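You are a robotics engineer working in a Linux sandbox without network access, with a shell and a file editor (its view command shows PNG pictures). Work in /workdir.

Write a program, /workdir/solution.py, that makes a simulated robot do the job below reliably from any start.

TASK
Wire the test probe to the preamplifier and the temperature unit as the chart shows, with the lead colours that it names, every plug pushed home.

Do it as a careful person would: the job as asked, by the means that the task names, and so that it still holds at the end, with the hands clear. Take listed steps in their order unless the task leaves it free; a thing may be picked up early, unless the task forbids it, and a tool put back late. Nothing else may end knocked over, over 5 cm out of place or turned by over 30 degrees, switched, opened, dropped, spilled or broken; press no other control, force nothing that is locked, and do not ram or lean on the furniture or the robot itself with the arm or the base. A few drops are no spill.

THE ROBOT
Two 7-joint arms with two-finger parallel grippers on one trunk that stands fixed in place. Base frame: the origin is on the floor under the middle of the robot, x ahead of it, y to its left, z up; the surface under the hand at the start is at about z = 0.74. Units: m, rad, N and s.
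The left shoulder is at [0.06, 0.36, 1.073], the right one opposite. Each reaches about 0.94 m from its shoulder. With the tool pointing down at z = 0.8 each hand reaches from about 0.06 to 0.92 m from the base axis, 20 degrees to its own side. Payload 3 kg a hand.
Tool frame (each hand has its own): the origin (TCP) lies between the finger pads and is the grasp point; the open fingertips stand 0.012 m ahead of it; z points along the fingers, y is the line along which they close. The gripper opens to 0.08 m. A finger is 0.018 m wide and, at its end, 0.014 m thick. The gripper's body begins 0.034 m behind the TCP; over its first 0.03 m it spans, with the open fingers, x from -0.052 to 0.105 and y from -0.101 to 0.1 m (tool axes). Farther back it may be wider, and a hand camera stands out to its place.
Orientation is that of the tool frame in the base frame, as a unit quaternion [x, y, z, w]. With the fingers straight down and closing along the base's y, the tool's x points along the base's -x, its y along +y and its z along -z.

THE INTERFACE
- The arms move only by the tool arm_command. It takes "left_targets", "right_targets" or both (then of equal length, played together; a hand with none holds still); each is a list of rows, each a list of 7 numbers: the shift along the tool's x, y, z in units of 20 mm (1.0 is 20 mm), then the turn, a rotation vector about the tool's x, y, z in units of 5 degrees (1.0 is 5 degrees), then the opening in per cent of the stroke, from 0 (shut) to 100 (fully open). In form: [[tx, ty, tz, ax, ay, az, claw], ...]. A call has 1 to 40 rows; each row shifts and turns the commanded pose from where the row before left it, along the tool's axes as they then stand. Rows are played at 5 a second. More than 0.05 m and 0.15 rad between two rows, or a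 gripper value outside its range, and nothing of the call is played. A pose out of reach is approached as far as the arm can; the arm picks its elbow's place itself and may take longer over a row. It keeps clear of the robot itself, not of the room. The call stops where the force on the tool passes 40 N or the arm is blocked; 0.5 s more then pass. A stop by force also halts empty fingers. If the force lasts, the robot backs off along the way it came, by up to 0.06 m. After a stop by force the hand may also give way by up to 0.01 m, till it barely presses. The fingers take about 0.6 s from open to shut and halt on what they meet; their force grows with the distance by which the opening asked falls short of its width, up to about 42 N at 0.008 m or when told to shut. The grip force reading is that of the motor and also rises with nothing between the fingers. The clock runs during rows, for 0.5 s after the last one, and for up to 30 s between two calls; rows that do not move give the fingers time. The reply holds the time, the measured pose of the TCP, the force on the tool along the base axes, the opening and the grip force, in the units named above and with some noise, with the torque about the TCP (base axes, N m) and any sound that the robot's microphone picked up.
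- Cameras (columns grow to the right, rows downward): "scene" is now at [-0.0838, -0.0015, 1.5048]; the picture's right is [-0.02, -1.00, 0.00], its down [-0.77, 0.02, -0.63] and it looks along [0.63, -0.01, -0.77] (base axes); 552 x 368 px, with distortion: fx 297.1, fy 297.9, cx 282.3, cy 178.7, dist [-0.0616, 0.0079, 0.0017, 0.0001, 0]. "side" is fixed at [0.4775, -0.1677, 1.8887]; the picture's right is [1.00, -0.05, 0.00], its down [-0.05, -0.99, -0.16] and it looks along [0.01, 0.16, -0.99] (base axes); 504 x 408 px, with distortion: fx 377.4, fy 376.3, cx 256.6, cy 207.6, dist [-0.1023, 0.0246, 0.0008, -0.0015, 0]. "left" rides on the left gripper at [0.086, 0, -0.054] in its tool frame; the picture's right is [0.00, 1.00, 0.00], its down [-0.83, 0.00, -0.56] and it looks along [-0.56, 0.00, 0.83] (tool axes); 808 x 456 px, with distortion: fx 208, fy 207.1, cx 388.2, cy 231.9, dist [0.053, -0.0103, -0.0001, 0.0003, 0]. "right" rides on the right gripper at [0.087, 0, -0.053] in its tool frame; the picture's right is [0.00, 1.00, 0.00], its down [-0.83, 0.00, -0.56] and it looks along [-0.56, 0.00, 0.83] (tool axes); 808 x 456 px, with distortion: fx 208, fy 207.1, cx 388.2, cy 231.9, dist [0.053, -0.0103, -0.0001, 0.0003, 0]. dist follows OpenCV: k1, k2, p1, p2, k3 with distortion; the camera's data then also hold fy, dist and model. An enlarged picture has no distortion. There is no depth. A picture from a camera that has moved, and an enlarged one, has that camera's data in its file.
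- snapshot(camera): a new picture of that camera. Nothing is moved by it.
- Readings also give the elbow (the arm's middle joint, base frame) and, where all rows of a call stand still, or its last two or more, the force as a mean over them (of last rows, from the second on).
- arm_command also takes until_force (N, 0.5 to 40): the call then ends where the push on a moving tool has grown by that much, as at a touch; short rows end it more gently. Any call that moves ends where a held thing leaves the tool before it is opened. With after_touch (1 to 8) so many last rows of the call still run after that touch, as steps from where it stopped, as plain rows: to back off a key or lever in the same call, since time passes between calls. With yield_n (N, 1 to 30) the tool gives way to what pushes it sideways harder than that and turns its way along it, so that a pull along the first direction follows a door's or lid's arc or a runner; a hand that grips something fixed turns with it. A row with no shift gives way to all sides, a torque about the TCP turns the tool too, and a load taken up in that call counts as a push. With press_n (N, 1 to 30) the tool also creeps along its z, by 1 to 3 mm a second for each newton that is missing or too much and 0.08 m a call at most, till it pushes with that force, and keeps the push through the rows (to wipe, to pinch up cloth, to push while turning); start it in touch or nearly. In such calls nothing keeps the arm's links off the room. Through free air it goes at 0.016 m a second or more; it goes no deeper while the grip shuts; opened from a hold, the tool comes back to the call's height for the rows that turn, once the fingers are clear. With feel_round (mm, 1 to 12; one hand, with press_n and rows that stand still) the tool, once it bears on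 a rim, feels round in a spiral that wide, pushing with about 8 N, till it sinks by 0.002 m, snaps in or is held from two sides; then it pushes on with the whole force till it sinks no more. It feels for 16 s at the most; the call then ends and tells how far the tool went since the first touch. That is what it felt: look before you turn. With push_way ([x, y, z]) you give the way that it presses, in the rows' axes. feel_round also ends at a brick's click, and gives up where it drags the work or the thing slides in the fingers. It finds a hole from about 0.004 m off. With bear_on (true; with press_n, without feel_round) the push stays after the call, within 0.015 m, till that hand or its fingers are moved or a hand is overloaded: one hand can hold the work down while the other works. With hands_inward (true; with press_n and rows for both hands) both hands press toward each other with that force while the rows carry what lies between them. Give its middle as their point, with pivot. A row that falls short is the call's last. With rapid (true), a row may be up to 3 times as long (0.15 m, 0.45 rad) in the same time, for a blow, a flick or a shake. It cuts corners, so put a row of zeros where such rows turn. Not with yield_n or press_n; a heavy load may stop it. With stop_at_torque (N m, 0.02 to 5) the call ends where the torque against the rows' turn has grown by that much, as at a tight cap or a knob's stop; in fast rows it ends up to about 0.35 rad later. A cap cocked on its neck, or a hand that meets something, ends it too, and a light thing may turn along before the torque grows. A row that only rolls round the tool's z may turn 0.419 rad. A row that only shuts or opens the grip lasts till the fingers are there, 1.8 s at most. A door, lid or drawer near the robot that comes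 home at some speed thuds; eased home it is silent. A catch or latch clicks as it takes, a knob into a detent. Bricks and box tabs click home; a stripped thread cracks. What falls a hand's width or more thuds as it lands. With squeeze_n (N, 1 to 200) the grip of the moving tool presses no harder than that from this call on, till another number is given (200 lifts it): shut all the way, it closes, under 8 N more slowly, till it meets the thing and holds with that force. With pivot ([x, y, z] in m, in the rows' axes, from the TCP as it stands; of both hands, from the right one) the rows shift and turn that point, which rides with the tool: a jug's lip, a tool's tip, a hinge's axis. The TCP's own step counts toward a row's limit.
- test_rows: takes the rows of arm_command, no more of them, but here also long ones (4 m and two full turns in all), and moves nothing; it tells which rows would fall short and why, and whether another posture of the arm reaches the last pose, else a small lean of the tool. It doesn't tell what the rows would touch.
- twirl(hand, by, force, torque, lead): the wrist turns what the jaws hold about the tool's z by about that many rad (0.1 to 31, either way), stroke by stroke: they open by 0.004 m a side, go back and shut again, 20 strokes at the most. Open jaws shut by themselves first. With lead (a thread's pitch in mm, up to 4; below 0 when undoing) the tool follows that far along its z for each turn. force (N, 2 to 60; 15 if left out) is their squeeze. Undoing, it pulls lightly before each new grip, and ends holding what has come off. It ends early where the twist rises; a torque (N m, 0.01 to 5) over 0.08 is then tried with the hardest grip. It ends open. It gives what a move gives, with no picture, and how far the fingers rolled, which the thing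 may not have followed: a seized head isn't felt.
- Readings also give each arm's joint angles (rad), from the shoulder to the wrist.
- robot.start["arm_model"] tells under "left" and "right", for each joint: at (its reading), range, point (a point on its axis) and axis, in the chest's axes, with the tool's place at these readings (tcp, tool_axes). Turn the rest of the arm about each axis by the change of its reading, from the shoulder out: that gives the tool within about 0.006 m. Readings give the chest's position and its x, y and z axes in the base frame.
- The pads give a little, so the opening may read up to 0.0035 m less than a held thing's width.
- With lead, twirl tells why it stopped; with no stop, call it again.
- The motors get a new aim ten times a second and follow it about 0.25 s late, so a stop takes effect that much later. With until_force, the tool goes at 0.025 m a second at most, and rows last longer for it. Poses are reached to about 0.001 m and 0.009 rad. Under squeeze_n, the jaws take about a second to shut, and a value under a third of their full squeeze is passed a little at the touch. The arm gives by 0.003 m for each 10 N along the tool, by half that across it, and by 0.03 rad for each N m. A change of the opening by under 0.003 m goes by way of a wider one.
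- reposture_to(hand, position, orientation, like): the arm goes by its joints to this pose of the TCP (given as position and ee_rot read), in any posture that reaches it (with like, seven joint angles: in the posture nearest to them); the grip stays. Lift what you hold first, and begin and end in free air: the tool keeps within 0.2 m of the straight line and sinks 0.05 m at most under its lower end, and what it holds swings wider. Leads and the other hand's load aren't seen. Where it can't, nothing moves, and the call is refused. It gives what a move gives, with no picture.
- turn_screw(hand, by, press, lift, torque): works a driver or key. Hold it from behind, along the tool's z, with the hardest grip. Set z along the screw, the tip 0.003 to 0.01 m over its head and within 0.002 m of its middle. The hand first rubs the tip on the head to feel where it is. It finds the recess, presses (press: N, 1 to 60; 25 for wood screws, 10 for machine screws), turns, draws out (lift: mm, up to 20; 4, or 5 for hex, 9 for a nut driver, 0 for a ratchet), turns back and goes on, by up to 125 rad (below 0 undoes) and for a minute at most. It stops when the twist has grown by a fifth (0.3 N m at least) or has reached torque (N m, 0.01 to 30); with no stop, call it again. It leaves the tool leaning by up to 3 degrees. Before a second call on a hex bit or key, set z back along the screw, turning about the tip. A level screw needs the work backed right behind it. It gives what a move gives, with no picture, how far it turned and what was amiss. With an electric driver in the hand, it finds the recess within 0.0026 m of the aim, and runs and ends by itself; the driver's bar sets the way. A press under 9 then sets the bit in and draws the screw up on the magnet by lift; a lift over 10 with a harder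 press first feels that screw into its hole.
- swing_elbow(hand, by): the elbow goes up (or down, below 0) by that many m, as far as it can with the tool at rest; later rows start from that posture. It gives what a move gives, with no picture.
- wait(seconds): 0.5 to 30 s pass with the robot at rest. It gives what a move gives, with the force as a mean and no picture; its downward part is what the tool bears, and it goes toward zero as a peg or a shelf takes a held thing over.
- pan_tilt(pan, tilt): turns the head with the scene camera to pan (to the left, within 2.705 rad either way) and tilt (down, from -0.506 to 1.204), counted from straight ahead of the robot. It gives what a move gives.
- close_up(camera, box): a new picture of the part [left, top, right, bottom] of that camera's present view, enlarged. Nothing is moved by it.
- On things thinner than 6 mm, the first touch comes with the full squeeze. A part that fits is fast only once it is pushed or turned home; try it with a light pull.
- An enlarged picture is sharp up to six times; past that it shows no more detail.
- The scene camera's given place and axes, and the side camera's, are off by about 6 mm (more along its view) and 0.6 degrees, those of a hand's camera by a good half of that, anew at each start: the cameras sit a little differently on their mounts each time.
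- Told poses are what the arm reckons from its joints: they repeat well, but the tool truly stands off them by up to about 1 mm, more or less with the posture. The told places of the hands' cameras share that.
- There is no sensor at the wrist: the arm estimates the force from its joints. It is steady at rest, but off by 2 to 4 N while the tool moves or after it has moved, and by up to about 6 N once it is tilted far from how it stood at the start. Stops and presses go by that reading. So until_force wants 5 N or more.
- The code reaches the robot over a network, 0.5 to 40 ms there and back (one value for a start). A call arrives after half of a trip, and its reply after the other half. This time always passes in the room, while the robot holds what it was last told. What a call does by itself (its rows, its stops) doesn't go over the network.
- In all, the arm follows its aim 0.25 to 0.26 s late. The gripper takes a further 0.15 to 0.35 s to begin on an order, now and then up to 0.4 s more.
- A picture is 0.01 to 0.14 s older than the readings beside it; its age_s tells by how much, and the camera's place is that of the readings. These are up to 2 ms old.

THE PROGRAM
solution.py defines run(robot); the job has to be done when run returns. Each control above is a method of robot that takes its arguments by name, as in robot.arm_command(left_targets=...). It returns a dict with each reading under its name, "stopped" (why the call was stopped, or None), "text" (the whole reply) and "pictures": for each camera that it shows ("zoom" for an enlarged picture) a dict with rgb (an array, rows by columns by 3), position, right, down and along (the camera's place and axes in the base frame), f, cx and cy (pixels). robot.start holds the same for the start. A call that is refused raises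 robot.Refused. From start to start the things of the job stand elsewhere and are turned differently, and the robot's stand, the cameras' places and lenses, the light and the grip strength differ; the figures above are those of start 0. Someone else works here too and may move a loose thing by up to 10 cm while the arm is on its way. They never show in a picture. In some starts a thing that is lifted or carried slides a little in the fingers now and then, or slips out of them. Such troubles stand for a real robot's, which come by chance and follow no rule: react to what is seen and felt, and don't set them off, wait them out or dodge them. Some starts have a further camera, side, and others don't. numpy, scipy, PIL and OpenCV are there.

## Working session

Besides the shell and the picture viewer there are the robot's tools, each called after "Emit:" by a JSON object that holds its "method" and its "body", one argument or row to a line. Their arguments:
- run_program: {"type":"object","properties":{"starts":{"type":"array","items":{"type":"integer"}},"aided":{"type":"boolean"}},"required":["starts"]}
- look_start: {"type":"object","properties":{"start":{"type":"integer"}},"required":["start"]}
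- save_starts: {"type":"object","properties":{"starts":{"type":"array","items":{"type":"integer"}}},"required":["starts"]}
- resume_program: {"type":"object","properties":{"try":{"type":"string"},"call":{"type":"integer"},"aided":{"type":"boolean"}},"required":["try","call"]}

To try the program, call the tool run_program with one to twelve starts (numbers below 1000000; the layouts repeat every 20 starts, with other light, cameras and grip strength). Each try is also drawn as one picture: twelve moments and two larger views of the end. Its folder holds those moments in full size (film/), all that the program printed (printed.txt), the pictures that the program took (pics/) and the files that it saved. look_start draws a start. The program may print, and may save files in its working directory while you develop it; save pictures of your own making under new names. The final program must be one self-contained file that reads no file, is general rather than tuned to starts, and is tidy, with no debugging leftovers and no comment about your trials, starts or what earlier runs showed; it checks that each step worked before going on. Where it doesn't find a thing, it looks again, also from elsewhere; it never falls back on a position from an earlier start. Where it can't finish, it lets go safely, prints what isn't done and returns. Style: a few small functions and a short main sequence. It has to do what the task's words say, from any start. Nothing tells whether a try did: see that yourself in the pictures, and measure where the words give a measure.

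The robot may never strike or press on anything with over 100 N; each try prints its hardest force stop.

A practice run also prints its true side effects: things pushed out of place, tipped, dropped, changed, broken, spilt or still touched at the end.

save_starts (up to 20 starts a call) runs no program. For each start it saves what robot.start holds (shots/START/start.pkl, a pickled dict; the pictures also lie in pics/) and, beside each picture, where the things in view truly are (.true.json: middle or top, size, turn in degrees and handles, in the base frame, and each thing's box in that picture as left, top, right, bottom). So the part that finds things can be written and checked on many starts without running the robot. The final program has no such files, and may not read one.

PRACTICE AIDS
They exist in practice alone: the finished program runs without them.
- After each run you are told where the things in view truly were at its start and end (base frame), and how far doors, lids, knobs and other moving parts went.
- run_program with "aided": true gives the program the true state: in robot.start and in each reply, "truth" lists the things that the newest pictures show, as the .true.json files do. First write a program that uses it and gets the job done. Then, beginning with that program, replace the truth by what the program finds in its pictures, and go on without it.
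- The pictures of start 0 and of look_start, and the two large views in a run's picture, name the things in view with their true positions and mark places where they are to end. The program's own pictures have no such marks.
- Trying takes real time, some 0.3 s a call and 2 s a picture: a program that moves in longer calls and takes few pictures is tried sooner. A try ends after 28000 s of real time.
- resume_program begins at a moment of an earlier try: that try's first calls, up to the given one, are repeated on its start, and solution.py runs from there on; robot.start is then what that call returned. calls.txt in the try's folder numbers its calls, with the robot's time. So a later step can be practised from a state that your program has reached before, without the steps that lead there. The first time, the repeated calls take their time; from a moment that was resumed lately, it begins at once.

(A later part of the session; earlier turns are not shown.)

```bash
cd /workdir; wc -l src/*.py; cat src/a_core.py
```

```text
  280 src/a_core.py
  196 src/b_boxes.py
   91 src/c_chart.py
   82 src/d_plugs.py
  220 src/e_plan.py
  247 src/f_do.py
 1116 total
"""Wire the test probe to the preamplifier and the temperature unit as the chart shows.

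Poses are 4x4 matrices. A hand's pose has x ahead, y to the left and z up when its fingers point
down; a plug's has x along its pin; a socket's and a box's have x pointing into the front face.
Lengths are in metres and angles in degrees.
"""
from contextlib import suppress
from dataclasses import dataclass, field
from itertools import product

import cv2
import numpy as np
from numpy.linalg import inv, norm
from scipy.optimize import least_squares
from scipy.spatial.transform import Rotation

TABLE = 0.74
SOCKET_Z = TABLE + 0.045
BOX_TOP = TABLE + 0.107
BOX_DEPTH = 0.15
BOX_WIDTH = {4: 0.22, 2: 0.16}            # by the number of sockets
SOCKET_PITCH = {4: 0.05, 2: 0.07}
LABEL_Z, TITLE_Z = 0.0236, 0.0492         # above the sockets
HUES = {"red": 0, "yellow": 48, "green": 135, "blue": 222}
RADIUS, REAR, FRONT = 0.008, -0.013, 0.007  # a plug's coloured barrel, counted from the plug's middle
TIP, HOME = 0.025, 0.015                  # from a plug's middle to its tip, and to the face when it is home
PLUG_Z, CABLE_Z = TABLE + RADIUS, TABLE + 0.0022
TILT = 23                                 # forward lean of a hand that plugs in
HIGH = BOX_TOP + 0.025                    # a hand at this height clears the tops of the boxes
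OVERHEAD = TABLE + 0.32                   # and at this height what stands on them
HANGING = TABLE + 0.53                    # a lead held at this height hangs clear of the table
TUG = 9                                   # the most that a lead is pulled with, in newtons
TILE, TILE_RES = 0.022, 0.0004            # size and grain of the pieces by which a face is matched


class Snag(Exception):
    """A step did not work out."""


# ---------------------------------------------------------------- geometry

def frame(x=0.0, y=0.0, z=0.0, yaw=0.0, pitch=0.0, roll=0.0):
    """A pose, or a stack of poses if given arrays. Pitch raises the x axis."""
    x, y, z, yaw, pitch, roll = np.broadcast_arrays(x, y, z, yaw, pitch, roll)
    pose = np.zeros(x.shape + (4, 4))
    pose[..., :3, :3] = Rotation.from_euler("ZYX", np.stack([yaw, -pitch, roll], -1), degrees=True).as_matrix()
    pose[..., 3] = np.stack([x, y, z, np.ones(x.shape)], -1)
    return pose


def place(pose, points):
    """Points given in a pose's own axes, in the outer frame."""
    return np.atleast_2d(points) @ np.swapaxes(pose[..., :3, :3], -1, -2) + pose[..., None, :3, 3]


def spot(pose):
    return pose[:3, 3]


def heading(pose):
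    return np.degrees(np.arctan2(pose[1, 0], pose[0, 0]))


def raised(pose, height=HIGH):
    return frame(z=height - pose[2, 3]) @ pose


def lattice(xs, ys, zs):
    return np.array(list(product(xs, ys, zs)), float)


def between(start, end, step, turn):
    """Evenly spaced poses after start up to end, at most step metres and turn radians apart."""
    swing = Rotation.from_matrix(start[:3, :3].T @ end[:3, :3]).as_rotvec()
    count = int(np.ceil(max(norm(spot(end) - spot(start)) / step, norm(swing) / turn, 1)))
    shares = np.arange(1, count + 1)[:, None] / count
    poses = frame(*(spot(start) + shares * (spot(end) - spot(start))).T)
    poses[:, :3, :3] = start[:3, :3] @ Rotation.from_rotvec(shares * swing).as_matrix()
    return list(poses)


def search(score, spread, rounds=14, count=240):
    """Cross-entropy search round zero: the best parameters found, and their score."""
    random = np.random.default_rng(0)
    best, scatter = np.zeros(len(spread)), np.diag(np.square(spread))
    for _ in range(rounds):
        trials = random.multivariate_normal(best, scatter, count)
        steps = trials[np.argsort(-score(trials))[:count // 8]] - best
        best, scatter = best + steps.mean(0), steps.T @ steps / len(steps)
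    return best, score(best[None])[0]


# ---------------------------------------------------------------- cameras and hands

def camera_pose(picture):
    pose = frame(*picture["position"])
    pose[:3, :3] = np.transpose([picture["right"], picture["down"], picture["along"]])
    return pose


class View:
    """A picture and the pose of the camera that took it."""

    def __init__(self, picture, pose, gains=1.0):
        self.rgb = np.float32(picture["rgb"] * gains)
        self.grey = self.rgb.mean(2)
        self.pose, self.tints = pose, {}
        self.lens = np.array([[picture["f"], 0, picture["cx"]], [0, picture["f"], picture["cy"]], [0, 0, 1]])

    def tint(self, colour):
        """How strongly each pixel has a lead's colour, from 0 to 1."""
        if colour not in self.tints:
            chroma = self.rgb @ np.exp(1j * np.radians(np.array([0, 120, 240]) - HUES[colour]))
            self.tints[colour] = np.float32(np.maximum(chroma.real - np.abs(chroma.imag), 0) / (self.rgb.max(2) + 25))
        return self.tints[colour]

    def pixels(self, points):
        rays = (points - spot(self.pose)) @ self.pose[:3, :3] @ self.lens.T
        return rays[..., :2] / np.maximum(rays[..., 2:], 1e-3)

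    def sample(self, image, points):
        return cv2.remap(image, self.pixels(points).astype(np.float32), None, cv2.INTER_LINEAR,
                         borderMode=cv2.BORDER_REPLICATE)

    def share(self, colour, poses, xs, ys):
        """The mean tint of a colour on a grid in the x-y plane of each of the poses."""
        return self.sample(self.tint(colour), place(poses, lattice(xs, ys, [0]))).mean(1)

    def flat(self, image, pose, width, height, res):
        """The image redrawn on the y-z plane of a pose, as seen along its x axis."""
        size = 2 * round(width / res / 2) + 1, 2 * round(height / res / 2) + 1
        corner = place(pose, [0, size[0] // 2 * res, size[1] // 2 * res])[0]
        sheet = np.transpose([-res * pose[:3, 1], -res * pose[:3, 2], corner - spot(self.pose)])
        return cv2.warpPerspective(image, self.lens @ self.pose[:3, :3].T @ sheet, size,
                                   flags=cv2.INTER_LINEAR | cv2.WARP_INVERSE_MAP)


class Hand:
    """One arm with its gripper and camera."""
    FLIP = np.array([-1.0, 1.0, -1.0])    # between a hand's axes and the tool's

    def __init__(self, robot, side):
        self.robot, self.side = robot, side
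        self.outward = 1 if side == "left" else -1
        self.note(robot.start)
        self.goal, self.opening, self.gains = self.pose, 0.08, 1.0
        self.mount = inv(self.pose) @ camera_pose(robot.start["pictures"][side])

    @property
    def empty(self):
        return self.opening > 0 or self.width < 0.002

    def note(self, reply):
        self.pose = frame(*reply[self.side + "_position"])
        self.pose[:3, :3] = Rotation.from_quat(reply[self.side + "_ee_rot"]).as_matrix() * self.FLIP
        self.force = np.array(reply[self.side + "_wrist_force"])
        self.width = reply[self.side + "_gripper_width"]
        self.heard = str(reply.get("heard", ""))
        self.joints = reply[self.side + "_joint angles"]
        self.stopped = reply["stopped"]

    def order(self, control, **arguments):
        try:
            return getattr(self.robot, control)(**arguments)
        except self.robot.Refused as refusal:
            raise Snag(f"the {self.side} arm refused ({refusal})") from None

    def rows(self, poses):
        rows = []
        for start, end in zip([self.goal, *poses], poses):
            step = inv(start) @ end
            turn = Rotation.from_matrix(step[:3, :3]).as_rotvec(degrees=True)
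            rows.append([*(spot(step) * self.FLIP / 0.02), *(turn * self.FLIP / 5), self.opening / 0.0008])
        return {self.side + "_targets": np.round(rows, 6).tolist()}

    def play(self, poses, **options):
        """One row for each pose. Tells whether the arm stopped early."""
        for first in range(0, len(poses), 40):
            self.note(self.order("arm_command", **self.rows(poses[first:first + 40]), **options))
            self.goal = self.pose if self.stopped else poses[first:first + 40][-1]
            #D log_reply(self, DEV['reply'])
            if self.stopped:
                break
        return bool(self.stopped)

    def check_arrival(self):
        if self.stopped or norm(spot(self.pose) - spot(self.goal)) > 0.01:
            self.goal = self.pose
            raise Snag(f"the {self.side} arm did not arrive ({self.stopped or 'out of reach'})")

    def go(self, *stations, step=0.04, **options):
        """Move straight from station to station."""
        poses = [self.goal]
        for station in stations:
            poses += between(poses[-1], station, step, 0.13)
        self.play(poses[1:], **options)
        self.check_arrival()

    def carry(self, *stations):
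        """Move slowly with a lead in the fingers, giving up where it keeps pulling or is lost."""
        for station in stations:
            for _ in range(3):
                if not self.play(between(self.goal, station, 0.04, 0.13), until_force=TUG) or norm(self.force) > 6 or self.empty:
                    break
            self.check_arrival()

    def reposture(self, pose):
        """Go to a pose by the joints, in the posture nearest to the one that the arm started in."""
        turn = Rotation.from_matrix(pose[:3, :3] * self.FLIP).as_quat()
        self.note(self.order("reposture_to", hand=self.side, position=spot(pose).tolist(), orientation=turn.tolist(),
                             like=list(self.robot.start[self.side + "_joint angles"])))
        #D log('REPOSTURE', pp(self.pose), np.round(self.joints, 1).tolist())
        self.goal = self.pose
        self.go(pose)

    def travel(self, pose):
        """Move through free air, changing the arm's posture if the straight way is out of reach."""
        if not self.empty:
            self.carry(pose)
        elif self.reaches(pose):
            self.go(pose)
        else:
            self.reposture(pose)

    def settle(self, pose):
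        """Correct what the arm's readings say is missing to a pose that it has just been sent to."""
        self.go(pose @ inv(self.pose) @ self.goal)

    def set_fingers(self, opening):
        self.opening = opening
        self.play([self.goal] * 3)

    def reaches(self, *stations):
        return not any("fall short" in key for key in self.order("test_rows", **self.rows(stations)))

    def look(self, points):
        """An enlarged picture that covers the points."""
        pose, wide = self.pose @ self.mount, self.robot.start["pictures"][self.side]
        size = np.array(wide["rgb"].shape[1::-1])
        pixels = np.clip(View(wide, pose).pixels(points), 0, size)
        half = np.maximum(np.ptp(pixels, axis=0) / 2, size / 12)
        middle = np.clip((pixels.min(0) + pixels.max(0)) / 2, half, size - half)
        box = [int(round(edge)) for edge in (*(middle - half), *(middle + half))]
        return View(self.order("close_up", camera=self.side, box=box)["pictures"]["zoom"], pose, self.gains)


def pad_edges(width):
    """Points on the outline of the dark finger pads as the hand's camera sees it, and the ways outward."""
    points, ways = [], []
    for side, share in product((-1, 1), np.linspace(0, 1, 8)):
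        across = side * (width / 2 + 0.003 + 0.004 * share)
        points += [(-0.009, side * (width / 2 + 0.0091), 0.005 - 0.012 * share), (-0.009, across, -0.0092),
                   (0.009, across, 0.0058)]
        ways += [(0, side, 0), (0, 0, -1), (0, 0, 1)]
    return np.array(points), np.array(ways)


def calibrate(hand):
    """Learn how the camera really sits from the finger pads, and its colour cast from the table behind them."""
    hand.opening = 0.04
    hand.travel(frame(0.34, 0.28 * hand.outward, 1.1, pitch=-25))
    view = hand.look(place(hand.pose, lattice([-0.009], [-0.045, 0.045], [-0.026, 0.03])))
    points, ways = pad_edges(hand.width)
    light = np.sqrt(np.minimum(cv2.GaussianBlur(view.grey, (0, 0), 1.5), np.median(view.grey)))

    def shifts(trials):
        return hand.mount @ frame(*trials.T) @ inv(hand.mount)

    def contrast(trials):
        seen = hand.pose @ inv(shifts(trials))
        return sum(view.sample(light, place(seen, points + gap * ways))
                   - view.sample(light, place(seen, points - gap * ways)) for gap in (0.0003, 0.001, 0.002, 0.004)).mean(1)

    best, score = search(contrast, [0.004, 0.004, 0.005, 0.3], rounds=20, count=1200)
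    #D log('calibrate', hand.side, best * [1000, 1000, 1000, 1], score)
    if score > 4:
        hand.mount = hand.mount @ frame(*best)
    white = np.median(view.rgb, axis=(0, 1))
    hand.gains = white.mean() / white
```

```bash
cd /workdir; cat src/b_boxes.py
```

```text
# ---------------------------------------------------------------- boxes and sockets

@dataclass(eq=False)
class Box:
    pose: np.ndarray                      # the middle of the row of sockets
    count: int
    face: np.ndarray = None               # picture of the front, from just under the sockets to its top

    @property
    def offsets(self):
        return SOCKET_PITCH[self.count] * ((self.count - 1) / 2 - np.arange(self.count))

    def corners(self, margin):
        half = BOX_WIDTH[self.count] / 2 + margin
        return place(self.pose, lattice([0], [-half, half], [-0.015 - margin, 0.06 + margin]))

    def cut(self, y, z, width, height):
        row, column = np.array(self.face.shape) // 2 - [round((z - LABEL_Z) / TILE_RES), round(y / TILE_RES)]
        across, up = round(width / TILE_RES / 2), round(height / TILE_RES / 2)
        return self.face[row - up:row + up + 1, column - across:column + across + 1]

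    def tiles(self):
        """The sockets and the pieces of print on the face, as (y, z, picture)."""
        places = [(y + aside, LABEL_Z) for y in self.offsets for aside in (-0.008, 0.008)]
        places += [(y, 0) for y in self.offsets] + [(y, TITLE_Z) for y in np.arange(-0.06, 0.061, 0.02)]
        places = np.round(np.array(places) / TILE_RES) * TILE_RES
        return [(y, z, self.cut(y, z, TILE, TILE)) for y, z in places]


@dataclass(eq=False)
class Socket:
    box: Box
    offset: float
    colour: str                           # of the lead that belongs in it
    wired: bool = False

    @property
    def pose(self):
        return self.box.pose @ frame(y=self.offset)


def radii(res):
    steps = np.arange(-round(TILE / res / 2), round(TILE / res / 2) + 1) * res
    return np.hypot(*np.meshgrid(steps, steps))


def socket_tile(res):
    """What a socket looks like: a dark hole in a light ring with a dark outline."""
    shade = np.select([radii(res) < 0.0034, radii(res) < 0.0093], [0, 1], 0.3)
    return cv2.GaussianBlur(shade.astype(np.float32), (0, 0), 0.0006 / res)


def match_tile(image, tile, res):
    """Likeness of the tile's round middle to each place in the image."""
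    mask = (radii(res) < 0.0102).astype(np.float32)
    likeness = cv2.matchTemplate(image - image.mean(), tile - tile.mean(), cv2.TM_CCOEFF_NORMED, mask=mask)
    return np.where(np.abs(likeness) <= 1, likeness, 0)


def find_sockets(view, res=0.0008):
    """Floor-plan places at which the view shows a socket, as (likeness, x, y)."""
    found, tile = [], socket_tile(res)
    grey = cv2.GaussianBlur(view.grey, (0, 0), 0.7)
    for yaw, reach in product((-25, 0, 25), np.arange(0.14, 0.54, 0.0015)):
        pose = frame(*spot(view.pose)[:2], SOCKET_Z, yaw) @ frame(reach)
        likeness = match_tile(view.flat(grey, pose, 0.7, TILE, res), tile, res)[0]
        for column in np.flatnonzero(likeness > 0.7):
            found.append((likeness[column], *place(pose, [0, (len(likeness) // 2 - column) * res, 0])[0, :2]))
    return found


def group_sockets(found):
    """Boxes, from left to right, wherever sockets stand in an evenly spaced row."""
    sockets, boxes = [], []
    for _, *point in sorted(found, reverse=True):
        if all(norm(point - other) > 0.03 for other in sockets):
            sockets.append(np.array(point))
    for count in sorted(SOCKET_PITCH, reverse=True):
        for left, right in product(sockets, sockets):
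            across = left - right
            row = np.linspace(left, right, count)
            if (across[1] > 0.6 * norm(across) and abs(norm(across) / (count - 1) / SOCKET_PITCH[count] - 1) < 0.1
                    and all(norm(sockets - point, axis=1).min() < 0.008 for point in row)
                    and all(norm(row.mean(0) - spot(box.pose)[:2]) > 0.16 for box in boxes)):
                boxes.append(Box(frame(*row.mean(0), SOCKET_Z, np.degrees(np.arctan2(-across[0], across[1]))), count))
    return sorted(boxes, key=lambda box: -box.pose[1, 3])


def align(view, pose, tiles, least):
    """The pose at which a face with these tiles (y, z, picture) is seen, or None if too few of them fit."""
    for reach in (0.012, 0.003):
        points, seen = [], []
        for y, z, tile in tiles:
            patch = view.flat(view.grey, pose @ frame(0, y, z), TILE + 2 * reach, TILE + 2 * reach, TILE_RES)
            likeness = match_tile(patch, tile, TILE_RES)
            _, best, _, peak = cv2.minMaxLoc(likeness)
            if best > 0.7:
                points.append((0, y, z))
                seen.append((0, *((y, z) + (len(likeness) // 2 - np.array(peak)) * TILE_RES)))
        if len(points) < least:
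            return None
        seen = view.pixels(place(pose, seen))
        millimetre = view.lens[0, 0] / norm(spot(pose) - spot(view.pose)) / 1000

        def misses(change):
            moved = pose @ frame(*change)
            return np.append((view.pixels(place(moved, points)) - seen) / millimetre, (moved[2, 3] - SOCKET_Z) * 200)

        fit = least_squares(misses, np.zeros(4), loss="soft_l1", f_scale=0.3, x_scale=[1, 1, 1, 1000])
        pose = pose @ frame(*fit.x)
    #D log('align', len(tiles), len(points), np.sum(norm(fit.fun[:-1].reshape(-1, 2), axis=1) < 1), 'rms', fit.fun[:-1].std(), pp(pose))
    return pose if np.sum(norm(fit.fun[:-1].reshape(-1, 2), axis=1) < 1) >= least else None


def nearer_hand(hands, pose):
    return hands[int(pose[1, 3] < 0)]


def park(*hands):
    """Take empty hands out of the way, and unwind their arms."""
    for hand in hands:
        pose = frame(0.42, 0.45 * hand.outward, 1.1)
        if hand.goal[2, 3] < BOX_TOP:
            hand.go(raised(hand.goal))
        hand.opening = 0.08
        if not np.allclose(hand.goal, pose):
            hand.travel(pose)
        if abs(hand.joints[2]) > 0.6:
            hand.reposture(pose)


def before(pose):
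    """Where a hand stands to see the face round a socket or of a box."""
    return pose @ frame(-0.075, 0, 0.118, pitch=TILT)


def study_face(hands, box, aside=0.0):
    """Look at a box from the front, to learn its exact pose and keep a picture of its face."""
    hand = nearer_hand(hands, box.pose)
    hand.travel(before(box.pose @ frame(y=aside)))
    view = hand.look(box.corners(0.02))
    park(hand)
    pose = align(view, box.pose, [(y, 0, socket_tile(TILE_RES)) for y in box.offsets], box.count)
    if pose is not None:
        box.pose = pose
        box.face = view.flat(view.grey, pose @ frame(z=LABEL_Z), BOX_WIDTH[box.count], 0.076, TILE_RES)
    return pose is not None


def find_boxes(hands):
    """The three boxes, looked for from one place after another."""
    boxes = []
    for x, y in ((0.47, 0.18), (0.52, 0.3), (0.52, 0.05), (0.45, 0.38)):
        found = []
        for hand in hands:
            hand.travel(frame(x, y * hand.outward, 0.98, pitch=18))
            found += find_sockets(hand.look(lattice([x + 0.06, x + 0.38], hand.pose[1, 3] + [-0.27, 0.27], [0.76, 0.81])))
            park(hand)
        for box in group_sockets(found):
            #D log('group', box.count, pp(box.pose))
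            if all(norm(spot(box.pose) - spot(other.pose)) > 0.15 for other in boxes) and study_face(hands, box):
                boxes.append(box)
        if len(boxes) == 3:
            return sorted(boxes, key=lambda box: -box.pose[1, 3])
    raise Snag("the three boxes were not found")


def rediscover(view, box, res=0.0016):
    """Where within a hand's breadth of its last place the view shows the face of a box that was moved."""
    face = cv2.resize(box.face, None, fx=TILE_RES / res, fy=TILE_RES / res, interpolation=cv2.INTER_AREA)
    grey, found = cv2.GaussianBlur(view.grey, (0, 0), 1.2), []
    for yaw, ahead in product(range(-30, 31, 6), np.arange(-0.12, 0.121, 0.003)):
        pose = box.pose @ frame(ahead, yaw=yaw)
        strip = view.flat(grey, pose @ frame(z=LABEL_Z), BOX_WIDTH[box.count] + 0.26, (len(face) + 2) * res, res)
        likeness = cv2.matchTemplate(strip, face, cv2.TM_CCOEFF_NORMED).max(0)
        found.append((likeness.max(), pose @ frame(y=(len(likeness) / 2 - np.argmax(likeness)) * res)))
    return max(found, key=lambda one: one[0])[1]


def check_box(hand, box, offset=0.0):
    """Go in front of a box and measure its pose anew, following it if it was moved. Gives the view."""
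    for _ in range(3):
        hand.travel(before(box.pose @ frame(y=offset)))
        view = hand.look(box.corners(0.02))
        pose = align(view, box.pose, box.tiles(), 5)
        if pose is not None:
            box.pose = pose
            return view
        hand.travel(frame(-0.04, 0, 0.04) @ hand.goal)
        view = hand.look(box.corners(0.12))
        pose = align(view, rediscover(view, box), box.tiles(), 5)
        #D log('REDISCOVER', pose is not None and pp(pose))
        box.pose = box.pose if pose is None else pose
    raise Snag("a box was lost from sight")
```

```bash
cd /workdir; cat src/e_plan.py
```

```text
# ---------------------------------------------------------------- planning

HAND_HULL = np.vstack([
    lattice([-0.022, 0, 0.022], np.linspace(-0.102, 0.102, 25), [0.034]),               # body
    lattice([-0.032, 0, 0.032], np.linspace(-0.102, 0.102, 25), [0.07, 0.11]),
    lattice([0.03, 0.041, 0.052], [-0.016, 0, 0.016], [0.0465, 0.082]),                 # plug of the gripper's cable
    lattice([-0.11, -0.096, -0.078, -0.05], [-0.012, 0.012], [0.052, 0.08]),            # camera
    lattice([-0.045, 0, 0.045], [-0.045, 0, 0.045], [0.12, 0.16, 0.2]),                 # wrist
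    lattice([-0.009, 0.009], [-0.027, 0, 0.027], [-0.011, 0, 0.007]),                   # fingers
    lattice([-0.01, 0.01], [-0.039, 0.039], [0.023, 0.034])])
GRIP = frame(-0.009, 0, 0.0076, pitch=TILT)   # the hand's pose in the axes of the plug that it holds


@dataclass
class Bench:
    hands: list
    boxes: list
    sockets: list
    views: list = field(default_factory=list)       # the latest pictures of the table
    setbacks: list = field(default_factory=list)    # places at which a grasp came to nothing
    moves: list = field(default_factory=list)       # the colour of each move made
    snags: int = 0

    @property
    def front(self):
        return min(box.pose[0, 3] for box in self.boxes)

    def view_of(self, pose):
        return min(self.views, key=lambda view: norm(spot(view.pose) - spot(pose)))

    def clearance(self, points):
        """The least distance from the points to the boxes, a column on each, and the plugs that are in."""
        solids = [(socket.pose @ frame(-0.02), (0.02, RADIUS, RADIUS)) for socket in self.sockets if socket.wired]
        for box in self.boxes:
            middle = box.pose @ frame(BOX_DEPTH / 2)
            solids += [(middle, (BOX_DEPTH / 2, BOX_WIDTH[box.count] / 2, BOX_TOP - SOCKET_Z)), (middle, (0.042, 0.04, 0.24))]
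        gaps = [np.abs(place(inv(pose), points.reshape(-1, 3))) - half for pose, half in solids]
        return min((norm(np.maximum(gap, 0), axis=1) + np.minimum(gap.max(1), 0)).min() for gap in gaps)

    def room(self, *poses):
        return self.clearance(place(np.array(poses), HAND_HULL))

    def open_sockets(self, colour):
        return [socket for socket in self.sockets if socket.colour == colour and not socket.wired]


@dataclass
class Grasp:
    """A way to take a plug by its barrel. The closing fingers turn it by skew."""
    colour: str
    part: np.ndarray                      # the pose of what is taken
    skew: float = 0.0
    slack: float = 0.0                    # the length of cable between the fingers and the plug
    thickness, hold = 0.0146, GRIP        # what the opening reads once it is held, and how it is held

    @property
    def pose(self):
        aim = self.part @ frame(0.00008 * abs(self.skew))
        return aim @ frame(*spot(GRIP), self.skew, TILT)

    @property
    def opening(self):
        return self.thickness + 0.0085 + 0.0004 * abs(self.skew)

    def clutter(self, view):
        """The share of the fingers' ground on which the view shows a lead that is not to be taken."""
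        half = self.opening / 2 + 0.014
        ground = frame(*spot(self.pose)[:2], TABLE + 0.004, heading(self.pose))
        points = place(ground, lattice(np.linspace(-0.008, 0.014, 12), np.linspace(-half, half, 27), [0]))[None]
        own = np.abs(place(inv(self.part), points[0])[:, 1]) < self.thickness / 2 + 0.006
        return np.mean(np.any([(view.sample(view.tint(colour), points)[0] > 0.25) & ~(own & (colour == self.colour))
                               for colour in HUES], axis=0))


class CableGrasp(Grasp):
    """A way to take a lead by its cable with upright fingers, when no plug of it can be taken."""
    thickness = 0.004

    @property
    def hold(self):
        return frame(-self.slack, 0, TABLE + 0.0125 - PLUG_Z)

    @property
    def pose(self):
        return raised(self.part, TABLE + 0.0125)


def backed(pose, socket, distance):
    return frame(*(-distance * socket.pose[:3, 0])) @ pose


def strain(hand, pose):
    """How awkward a pose is for an arm, by how far it stretches or folds it."""
    reach = norm(place(pose, [0, 0, 0.21])[0, :2] - [0.06, 0.36 * hand.outward])
    return reach / 2 + 20 * max(reach - 0.68, 0) + 100 * max((0.35 if pose[2, 0] > 0.1 else 0.27) - reach, 0)


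def stance(bench, socket):
    """The hand's pose with the held plug home, rolled about the pin as far as the neighbours ask."""
    def posed(roll):
        return socket.pose @ frame(-HOME, roll=roll) @ GRIP

    def merit(roll):
        home = posed(roll)
        ready = backed(home, socket, 0.022)
        way = [raised(ready), *between(raised(ready), ready, 0.015, 1), backed(home, socket, 0.011), home]
        return min(bench.room(*way), 0.008) - 0.00002 * abs(roll)

    return posed(max(range(-40, 41, 5), key=merit))


def survey(bench):
    """Look at the table from above with both hands. Gives the loose plugs and the pieces of cable."""
    middle = np.mean([box.pose[1, 3] for box in bench.boxes])
    back, aside = ((0.14, 0.21), (0.17, 0.14), (0.12, 0.27))[bench.snags % 3]
    bench.views, plugs, pieces = [], [], []
    park(*bench.hands)
    for hand in bench.hands:
        x, y = bench.front - back, middle + aside * hand.outward
        hand.travel(frame(x, y, 1.0, pitch=-8))
        view = hand.look(lattice([x - 0.19, x + 0.2], [y - 0.3, y + 0.3], [TABLE]))
        park(hand)
        bench.views.append(view)
        for colour in filter(bench.open_sockets, HUES):
            pieces += [(colour, pose) for pose in cable_pieces(view, colour, [x, y], 0.44)]
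            for _, pose in loose_plugs(view, colour, [x, y], 0.64):
                if bench.clearance(np.linspace(spot(pose), spot(view.pose), 70)) > 0.003:
                    plugs.append((abs(pose[1, 3] - y), colour, pose))
    distinct = []
    for _, colour, pose in sorted(plugs, key=lambda plug: plug[0]):
        if all(other != colour or norm(spot(seen) - spot(pose)) > 0.02 for other, seen in distinct):
            distinct.append((colour, pose))
    #D log('SURVEY', ' '.join(c[0] + pp(p)[:-11] + ')' for c, p in distinct), len(pieces))
    return distinct, pieces


def trouble(bench, grasp):
    """How much is to be feared of a grasp. Leads are finished one by one, in the order of their sockets."""
    room = bench.room(grasp.pose)
    if room < 0.005:
        return np.inf
    sockets, clutter = bench.open_sockets(grasp.colour), grasp.clutter(bench.view_of(grasp.part))
    turn = (2 * min(socket.pose[1, 3] for socket in sockets) if len(sockets) == 2 else -4) + bench.moves.count(grasp.colour) / 2
    failures = sum(norm(point - spot(grasp.part)) < 0.02 for point in bench.setbacks)
    twist = abs(grasp.skew) / 100 + max(abs(heading(grasp.pose)) - 40, 0) / 80
    return turn + 1.5 * failures + twist + 25 * clutter + 40 * max(clutter - 0.04, 0) + 150 * max(0.013 - room, 0)


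def wirings(bench, plugs):
    """Ways to take a plug to a socket, as (cost, hand, grasp, socket)."""
    for (colour, pose), skew in product(plugs, (0, -15, 15, -30, 30)):
        grasp = Grasp(colour, pose, skew)
        risk = trouble(bench, grasp)
        for hand, socket in product(bench.hands, bench.open_sockets(colour)):
            yield risk + strain(hand, grasp.pose) + strain(hand, socket.pose @ frame(-HOME) @ GRIP), hand, grasp, socket


def shifts(bench, plugs, pieces):
    """Ways to take a cable, best just behind a loose plug, and lay it down better, as (cost, hand, grasp, None)."""
    for (colour, pose), flip in product(pieces, (0, 180)):
        piece = pose @ frame(yaw=flip)
        ends = [plug for other, plug in plugs if other == colour]
        misses = [norm(spot(plug @ frame(-0.065)) - spot(piece)) + 0.03 * (1 - plug[:3, 0] @ piece[:3, 0]) for plug in ends]
        grasp = CableGrasp(colour, piece, slack=min([norm(spot(plug) - spot(piece)) + 0.005 for plug in ends] + [0.12]))
        anchors = [norm(spot(socket.pose) - spot(pose)) for socket in bench.sockets if socket.colour == colour and socket.wired]
        risk = trouble(bench, grasp) + 2 + 15 * min([*misses, 0.15]) + 10 * max(0.2 - min(anchors, default=1), 0) * (not misses)
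        for hand in bench.hands:
            yield risk + 2 * strain(hand, grasp.pose), hand, grasp, None


def free_place(bench, hand, colour, aim, anchor=None):
    """A clear place on the table for a plug that is to go to the point aim, with the lead's other end at anchor."""
    ends = [box.pose[1, 3] + side * BOX_WIDTH[box.count] / 2 for box in bench.boxes for side in (-1, 1)]
    ground = lattice(np.linspace(-0.05, 0.04, 31), np.linspace(-0.054, 0.054, 37), [-0.005])
    weights = np.exp(-((ground[:, 0] + 0.005) / 0.035) ** 2 - (ground[:, 1] / 0.04) ** 2)

    def cost(pose):
        view = bench.view_of(pose)
        crowd = sum(view.sample(view.tint(other), place(pose, ground)[None])[0] > 0.25 for other in HUES if other != colour)
        total = 25 * crowd @ weights / weights.sum() + 30 * max(0.09 - bench.clearance(spot(pose)), 0)
        total += 2 * norm(spot(pose) - aim) + strain(hand, frame(0.03) @ pose @ GRIP)
        total += min(strain(other, pose @ GRIP) for other in bench.hands)
        if anchor is not None:
            aside = pose[1, 3] - anchor[1]
            total += 40 * max(0.08 - abs(aside), norm(spot(pose) - anchor) - 0.3, 0)
            total += 6 * abs(aim[1] - anchor[1]) * (aside * (aim[1] - anchor[1]) < 0)
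        return total

    places = lattice(bench.front - np.arange(0.07, 0.171, 0.02), np.arange(min(ends), max(ends), 0.015), [PLUG_Z])
    best = min(frame(*places.T), key=cost)
    #D log('PLACE', colour, pp(best), cost(best))
    return best


def draw_out_way(grasp, landing):
    """The hand's stations for lifting a whole lead clear and laying its hanging plug down at landing."""
    above = landing @ frame(0.09) @ frame(pitch=np.degrees(np.arcsin(grasp.hold[2, 0])))
    start = frame(*spot(grasp.pose)[:2], HANGING) @ inv(frame(*spot(above))) @ above
    return [start, raised(above, HANGING), raised(above, HANGING - 0.06), raised(frame(-0.05) @ above, HANGING - 0.12)]


def choose(bench, plugs, pieces):
    """The cheapest move that an arm can reach, as (hand, grasp, socket, place to lay down, way to draw out)."""
    options = sorted([*wirings(bench, plugs), *shifts(bench, plugs, pieces)], key=lambda option: option[0])
    for cost, hand, grasp, socket in options[:60]:
        approach = raised(grasp.pose, OVERHEAD), grasp.pose
        if cost == np.inf or not hand.reaches(*approach):
            continue
        first, *others = sorted(bench.open_sockets(grasp.colour), key=lambda one: (one is not socket, -hand.outward * one.pose[1, 3]))
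        wired = [spot(one.pose) for one in bench.sockets if one.colour == grasp.colour and one.wired]
        rest = None if socket else free_place(bench, hand, grasp.colour, spot(first.pose), *wired)
        end = [before(socket.pose), stance(bench, socket)] if socket else [raised(rest @ grasp.hold), rest @ grasp.hold]
        way = [station for other in others for station in
               draw_out_way(grasp, free_place(bench, hand, grasp.colour, spot(other.pose), spot(end[-1])))]
        if hand.reaches(*approach, raised(grasp.pose), *way, *end):
            #D log('CHOOSE', cost, hand.side, type(grasp).__name__, grasp.colour, pp(grasp.part), 'skew', grasp.skew, 'clutter', grasp.clutter(bench.view_of(grasp.part)), socket and pp(socket.pose))
            return hand, grasp, socket, rest, way
    raise Snag("no lead can be taken")
```

```bash
cd /workdir; cat src/f_do.py
```

```text
# ---------------------------------------------------------------- handling

def around(pose, reach):
    return place(pose, lattice([-reach, reach], [-reach, reach], [0]))


def measure_plug(hand, grasp):
    """Look at a plug from two heights. Gives its pose."""
    upper = hand.look(around(grasp.part, 0.045))
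    near = [one for one in loose_plugs(upper, grasp.colour, spot(grasp.part), 0.1)
            if norm(spot(one[1]) - spot(grasp.part)) < 0.015 and one[1][:3, 0] @ grasp.part[:3, 0] > 0.9]
    if not near:
        raise Snag("the plug is no longer there")
    grasp.part = max(near, key=lambda one: one[0])[1]
    hand.go(raised(grasp.pose, TABLE + 0.06), until_force=15)
    views = [upper, hand.look(around(grasp.part, 0.03))]
    plug, score = fit_plug(views, grasp.colour, grasp.part, [0.003, 0.001, 0.003, 2, 3])
    #D log('MEASURE', pp(plug), score, 'clutter', grasp.clutter(upper), truth_of(grasp.colour, plug))
    if plug[2, 3] < PLUG_Z + 0.0018 and plug[2, 0] > -0.12:
        plug, score = fit_plug(views, grasp.colour, grasp.part, [0.002, 0.001, 0, 2, 0])
        #D log('FLAT', pp(plug), score, truth_of(grasp.colour, plug))
    if score < 0.2:
        raise Snag("the plug is no longer there")
    return plug


def measure_cable(hand, grasp):
    """Look along a piece of cable. Gives its pose."""
    near = cable_pieces(hand.look(around(grasp.part, 0.045)), grasp.colour, spot(grasp.part), 0.03)
    if not near:
        raise Snag("the cable is no longer there")
    piece = min(near, key=lambda pose: norm(spot(pose) - spot(grasp.part)))
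    #D log('CABLE', pp(piece))
    return piece @ frame(yaw=180 * (piece[:3, 0] @ grasp.part[:3, 0] < 0))


def holding(hand, thickness=Grasp.thickness):
    return hand.opening == 0 and abs(hand.width - thickness) < 0.0014


def sink(hand, height):
    """Lower the hand to a height, the last millimetres slowly. Tells whether it got there."""
    for above, step in ((0.003, 0.004), (0, 0.001)):
        if hand.play(between(hand.goal, frame(z=height + above - hand.pose[2, 3]) @ hand.goal, step, 1), until_force=8):
            break
    return hand.pose[2, 3] < height + 0.003


def pick(bench, hand, grasp):
    """Take a plug or a cable from the table and lift it."""
    hand.opening = 0.05
    hand.travel(raised(grasp.pose, OVERHEAD))
    hand.go(raised(grasp.pose))
    grasp.part = (measure_cable if isinstance(grasp, CableGrasp) else measure_plug)(hand, grasp)
    if bench.room(grasp.pose) < 0.002:
        raise Snag("there is no room for the hand")
    hand.opening = grasp.opening
    hand.go(frame(z=0.02) @ grasp.pose, step=0.01, until_force=15)
    hand.settle(frame(z=0.02) @ grasp.pose)
    if not sink(hand, grasp.pose[2, 3]):
        raise Snag("something is in the way of the fingers")
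    hand.set_fingers(0)
    if not holding(hand, grasp.thickness):
        raise Snag("the fingers did not close on the one thing")
    hand.carry(raised(hand.goal))


def release(hand):
    """Open the fingers a little and draw them off along their own line, then up."""
    hand.set_fingers(max(hand.width + 0.0115, hand.opening))
    clear = hand.goal @ frame(z=0.025)
    hand.go(clear, raised(clear, max(HIGH, clear[2, 3])), step=0.02)


def lay_down(hand, grasp, rest):
    """Bring the held lead's plug down at rest, backing up meanwhile so that it lies straight."""
    pose, drift = rest @ grasp.hold, max(grasp.slack - 0.035, 0.03)
    hand.play(between(hand.goal, raised(frame(drift) @ pose, HIGH + grasp.slack / 3), 0.02, 0.1), until_force=TUG)
    hand.play(between(hand.goal, frame(-drift) @ raised(hand.goal, pose[2, 3] + 0.015), 0.02, 1), until_force=TUG)
    sink(hand, pose[2, 3] + 0.001)
    release(hand)


def sight_in(hand, socket):
    """With the pin before the socket, see how the plug really lies in the fingers."""
    view = hand.look(place(socket.pose, lattice([0], [-0.085, 0.085], [-0.03, 0.04])))
    plug, score = fit_plug([view], socket.colour, hand.pose @ inv(GRIP), [0, 0, 0.002, 0, 3])
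    #D log('SIGHT', pp(GRIP @ inv(hand.pose) @ plug), score, 'true in hand', truth_of(socket.colour, hand.pose @ inv(GRIP)))
    #D keep(f"sight{DEV['calls']}_{socket.colour}", view, hand.pose @ inv(GRIP))
    slip = GRIP @ inv(hand.pose) @ plug
    if score < 0.1 or slip[2, 0] > 0.2:
        raise Snag("the plug has slipped in the fingers")
    return place(slip, [TIP, 0, 0])[0, 2]


def push_home(hand, socket, home):
    """Push the plug in by small steps, giving way sideways, until it snaps. Tells whether it did."""
    axis = socket.pose[:3, 0]
    hand.go(backed(home, socket, 0.017), step=0.005)
    hand.settle(backed(home, socket, 0.017))
    hand.play([backed(hand.goal, socket, -0.002)] * 3)
    rest, snapped, felt = hand.force, False, False
    for _ in range(40):
        load = hand.force - rest
        push, short = -load @ axis, (spot(home) - spot(hand.pose)) @ axis
        snapped |= "snap" in hand.heard
        #D log('push', round(short * 1000, 1), round(push, 1), np.round(socket.pose[:3, :3].T @ load, 1)[1:], hand.heard)
        if push > 8 and short > 0.0085 and not felt:
            felt = True
            hand.play([hand.goal] * 2, press_n=9, feel_round=5, push_way=(axis @ hand.goal[:3, :3] * hand.FLIP).tolist())
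            #D log('FELT', DEV['text'][-400:])
            hand.goal = hand.pose
            continue
        if push > (10 if snapped or short > 0.0095 else 20) or short < -0.005 or not holding(hand):
            break
        aside = load + push * axis
        step = axis * (0.002 if push < 6 else 0.001) + 0.0001 * aside * (norm(aside) > 2)
        if hand.play([frame(*step) @ hand.goal] * 3):
            break
    hand.play([backed(hand.goal, socket, max(push, 0) * 0.0003)])
    return snapped


def seated(view, socket):
    """Whether a view of the face shows the right plug home in the socket."""
    home = socket.pose @ frame(-HOME)
    plug, score = fit_plug([view], socket.colour, home, [0.004, 0.0005, 0, 1, 0], pivot=HOME + 0.004)
    #D log('SEATED', socket.colour, pp(inv(home) @ plug), score, truth_of(socket.colour, home))
    #D keep(f"seat{DEV['calls']}_{socket.colour}{socket.offset:.3f}", view, home)
    return score > 0.15 and (inv(home) @ plug)[0, 3] > -0.0045


def plug_in(bench, hand, socket):
    """Take the held plug to its socket and push it home. A second go allows for how it is seen to lie."""
    check_box(hand, socket.box, socket.offset)
    if not holding(hand):
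        raise Snag("the plug has slipped in the fingers")
    home = stance(bench, socket)
    ready = backed(home, socket, 0.022)
    #D log('STANCE', pp(home), bench.room(home, ready))
    hand.carry(raised(ready))
    for allowance in (0, 1):
        hand.go(ready, step=0.01, until_force=15)
        socket.wired = push_home(hand, socket, frame(z=-allowance * sight_in(hand, socket)) @ home)
        if socket.wired:
            return release(hand)
    hand.go(ready, step=0.005)
    raise Snag("the plug did not go in")


def let_go(bench, hand, grasp):
    """After a snag: put down what the hand holds, and get it clear."""
    if hand.empty or hand.goal[2, 3] < TABLE + 0.03:
        return release(hand)
    wired = [spot(socket.pose) for socket in bench.sockets if socket.colour == grasp.colour and socket.wired]
    hand.play(between(hand.goal, raised(hand.goal, max(hand.goal[2, 3], HIGH)), 0.02, 1), until_force=TUG)
    lay_down(hand, grasp, free_place(bench, hand, grasp.colour, spot(hand.pose), *wired))


def next_move(bench):
    """Wire one more plug, or lay a lead down so that a plug can be taken."""
    hand, grasp, socket, rest, way = choose(bench, *survey(bench))
    bench.moves.append(grasp.colour)
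    #D DEV['colour'] = grasp.colour
    try:
        pick(bench, hand, grasp)
        hand.carry(*way)
        #D log('LAID', truths(DEV['colour']))
        if socket:
            plug_in(bench, hand, socket)
        else:
            lay_down(hand, grasp, rest)
    except Snag:
        bench.setbacks.append(spot(grasp.part))
        let_go(bench, hand, grasp)
        raise


def replug(bench, hand, socket):
    """Feel for a plug in a socket where none is seen home. If one is there, draw it out and plug it in anew."""
    socket.wired = False
    home = stance(bench, socket)
    above = home @ frame(z=0.025)
    hand.opening = 0.026
    try:
        hand.go(raised(above), above, backed(home, socket, 0.002), until_force=TUG)
        hand.set_fingers(0)
        if not holding(hand):
            raise Snag("a plug has come out")
        hand.go(backed(home, socket, 0.022), step=0.002, until_force=15)
        hand.carry(raised(hand.goal))
        plug_in(bench, hand, socket)
    except Snag:
        let_go(bench, hand, Grasp(socket.colour, home))
        raise


def inspect(bench):
    """Look at every socket, from right in front of it if in doubt. Tells whether all plugs were found home."""
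    for box in bench.boxes:
        park(*bench.hands)
        hand = nearer_hand(bench.hands, box.pose)
        view = check_box(hand, box)
        for socket in bench.sockets:
            if socket.box is box and not seated(view, socket) and not seated(check_box(hand, box, socket.offset), socket):
                replug(bench, hand, socket)
                return False
    return True


def wire(bench):
    """Make moves until every plug is in and is seen to be home."""
    for _ in range(32):
        try:
            if not all(socket.wired for socket in bench.sockets):
                next_move(bench)
            elif inspect(bench):
                #D print('wired', _, 'moves', bench.snags, 'snags')
                return
        except Snag as snag:
            #D log('SNAG', snag)
            bench.snags += 1
    loose = [colour for colour in HUES if bench.open_sockets(colour)]
    raise Snag("these leads are not wired: " + ", ".join(loose) if loose else "not every plug was seen home")


def prepare(hands):
    """Set up the cameras, find the boxes and read the chart."""
    for hand in hands:
        hand.travel(frame(0.38, hand.pose[1, 3], 1.12))
    for hand in hands:
        calibrate(hand)
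        park(hand)
    boxes = find_boxes(hands)
    return Bench(hands, boxes, read_chart(hands, boxes))


def run(robot):
    hands = [Hand(robot, "left"), Hand(robot, "right")]
    try:
        wire(prepare(hands))
    except Snag as snag:
        print("Not done:", snag)
    for hand in hands:
        with suppress(Snag):
            park(hand)
```

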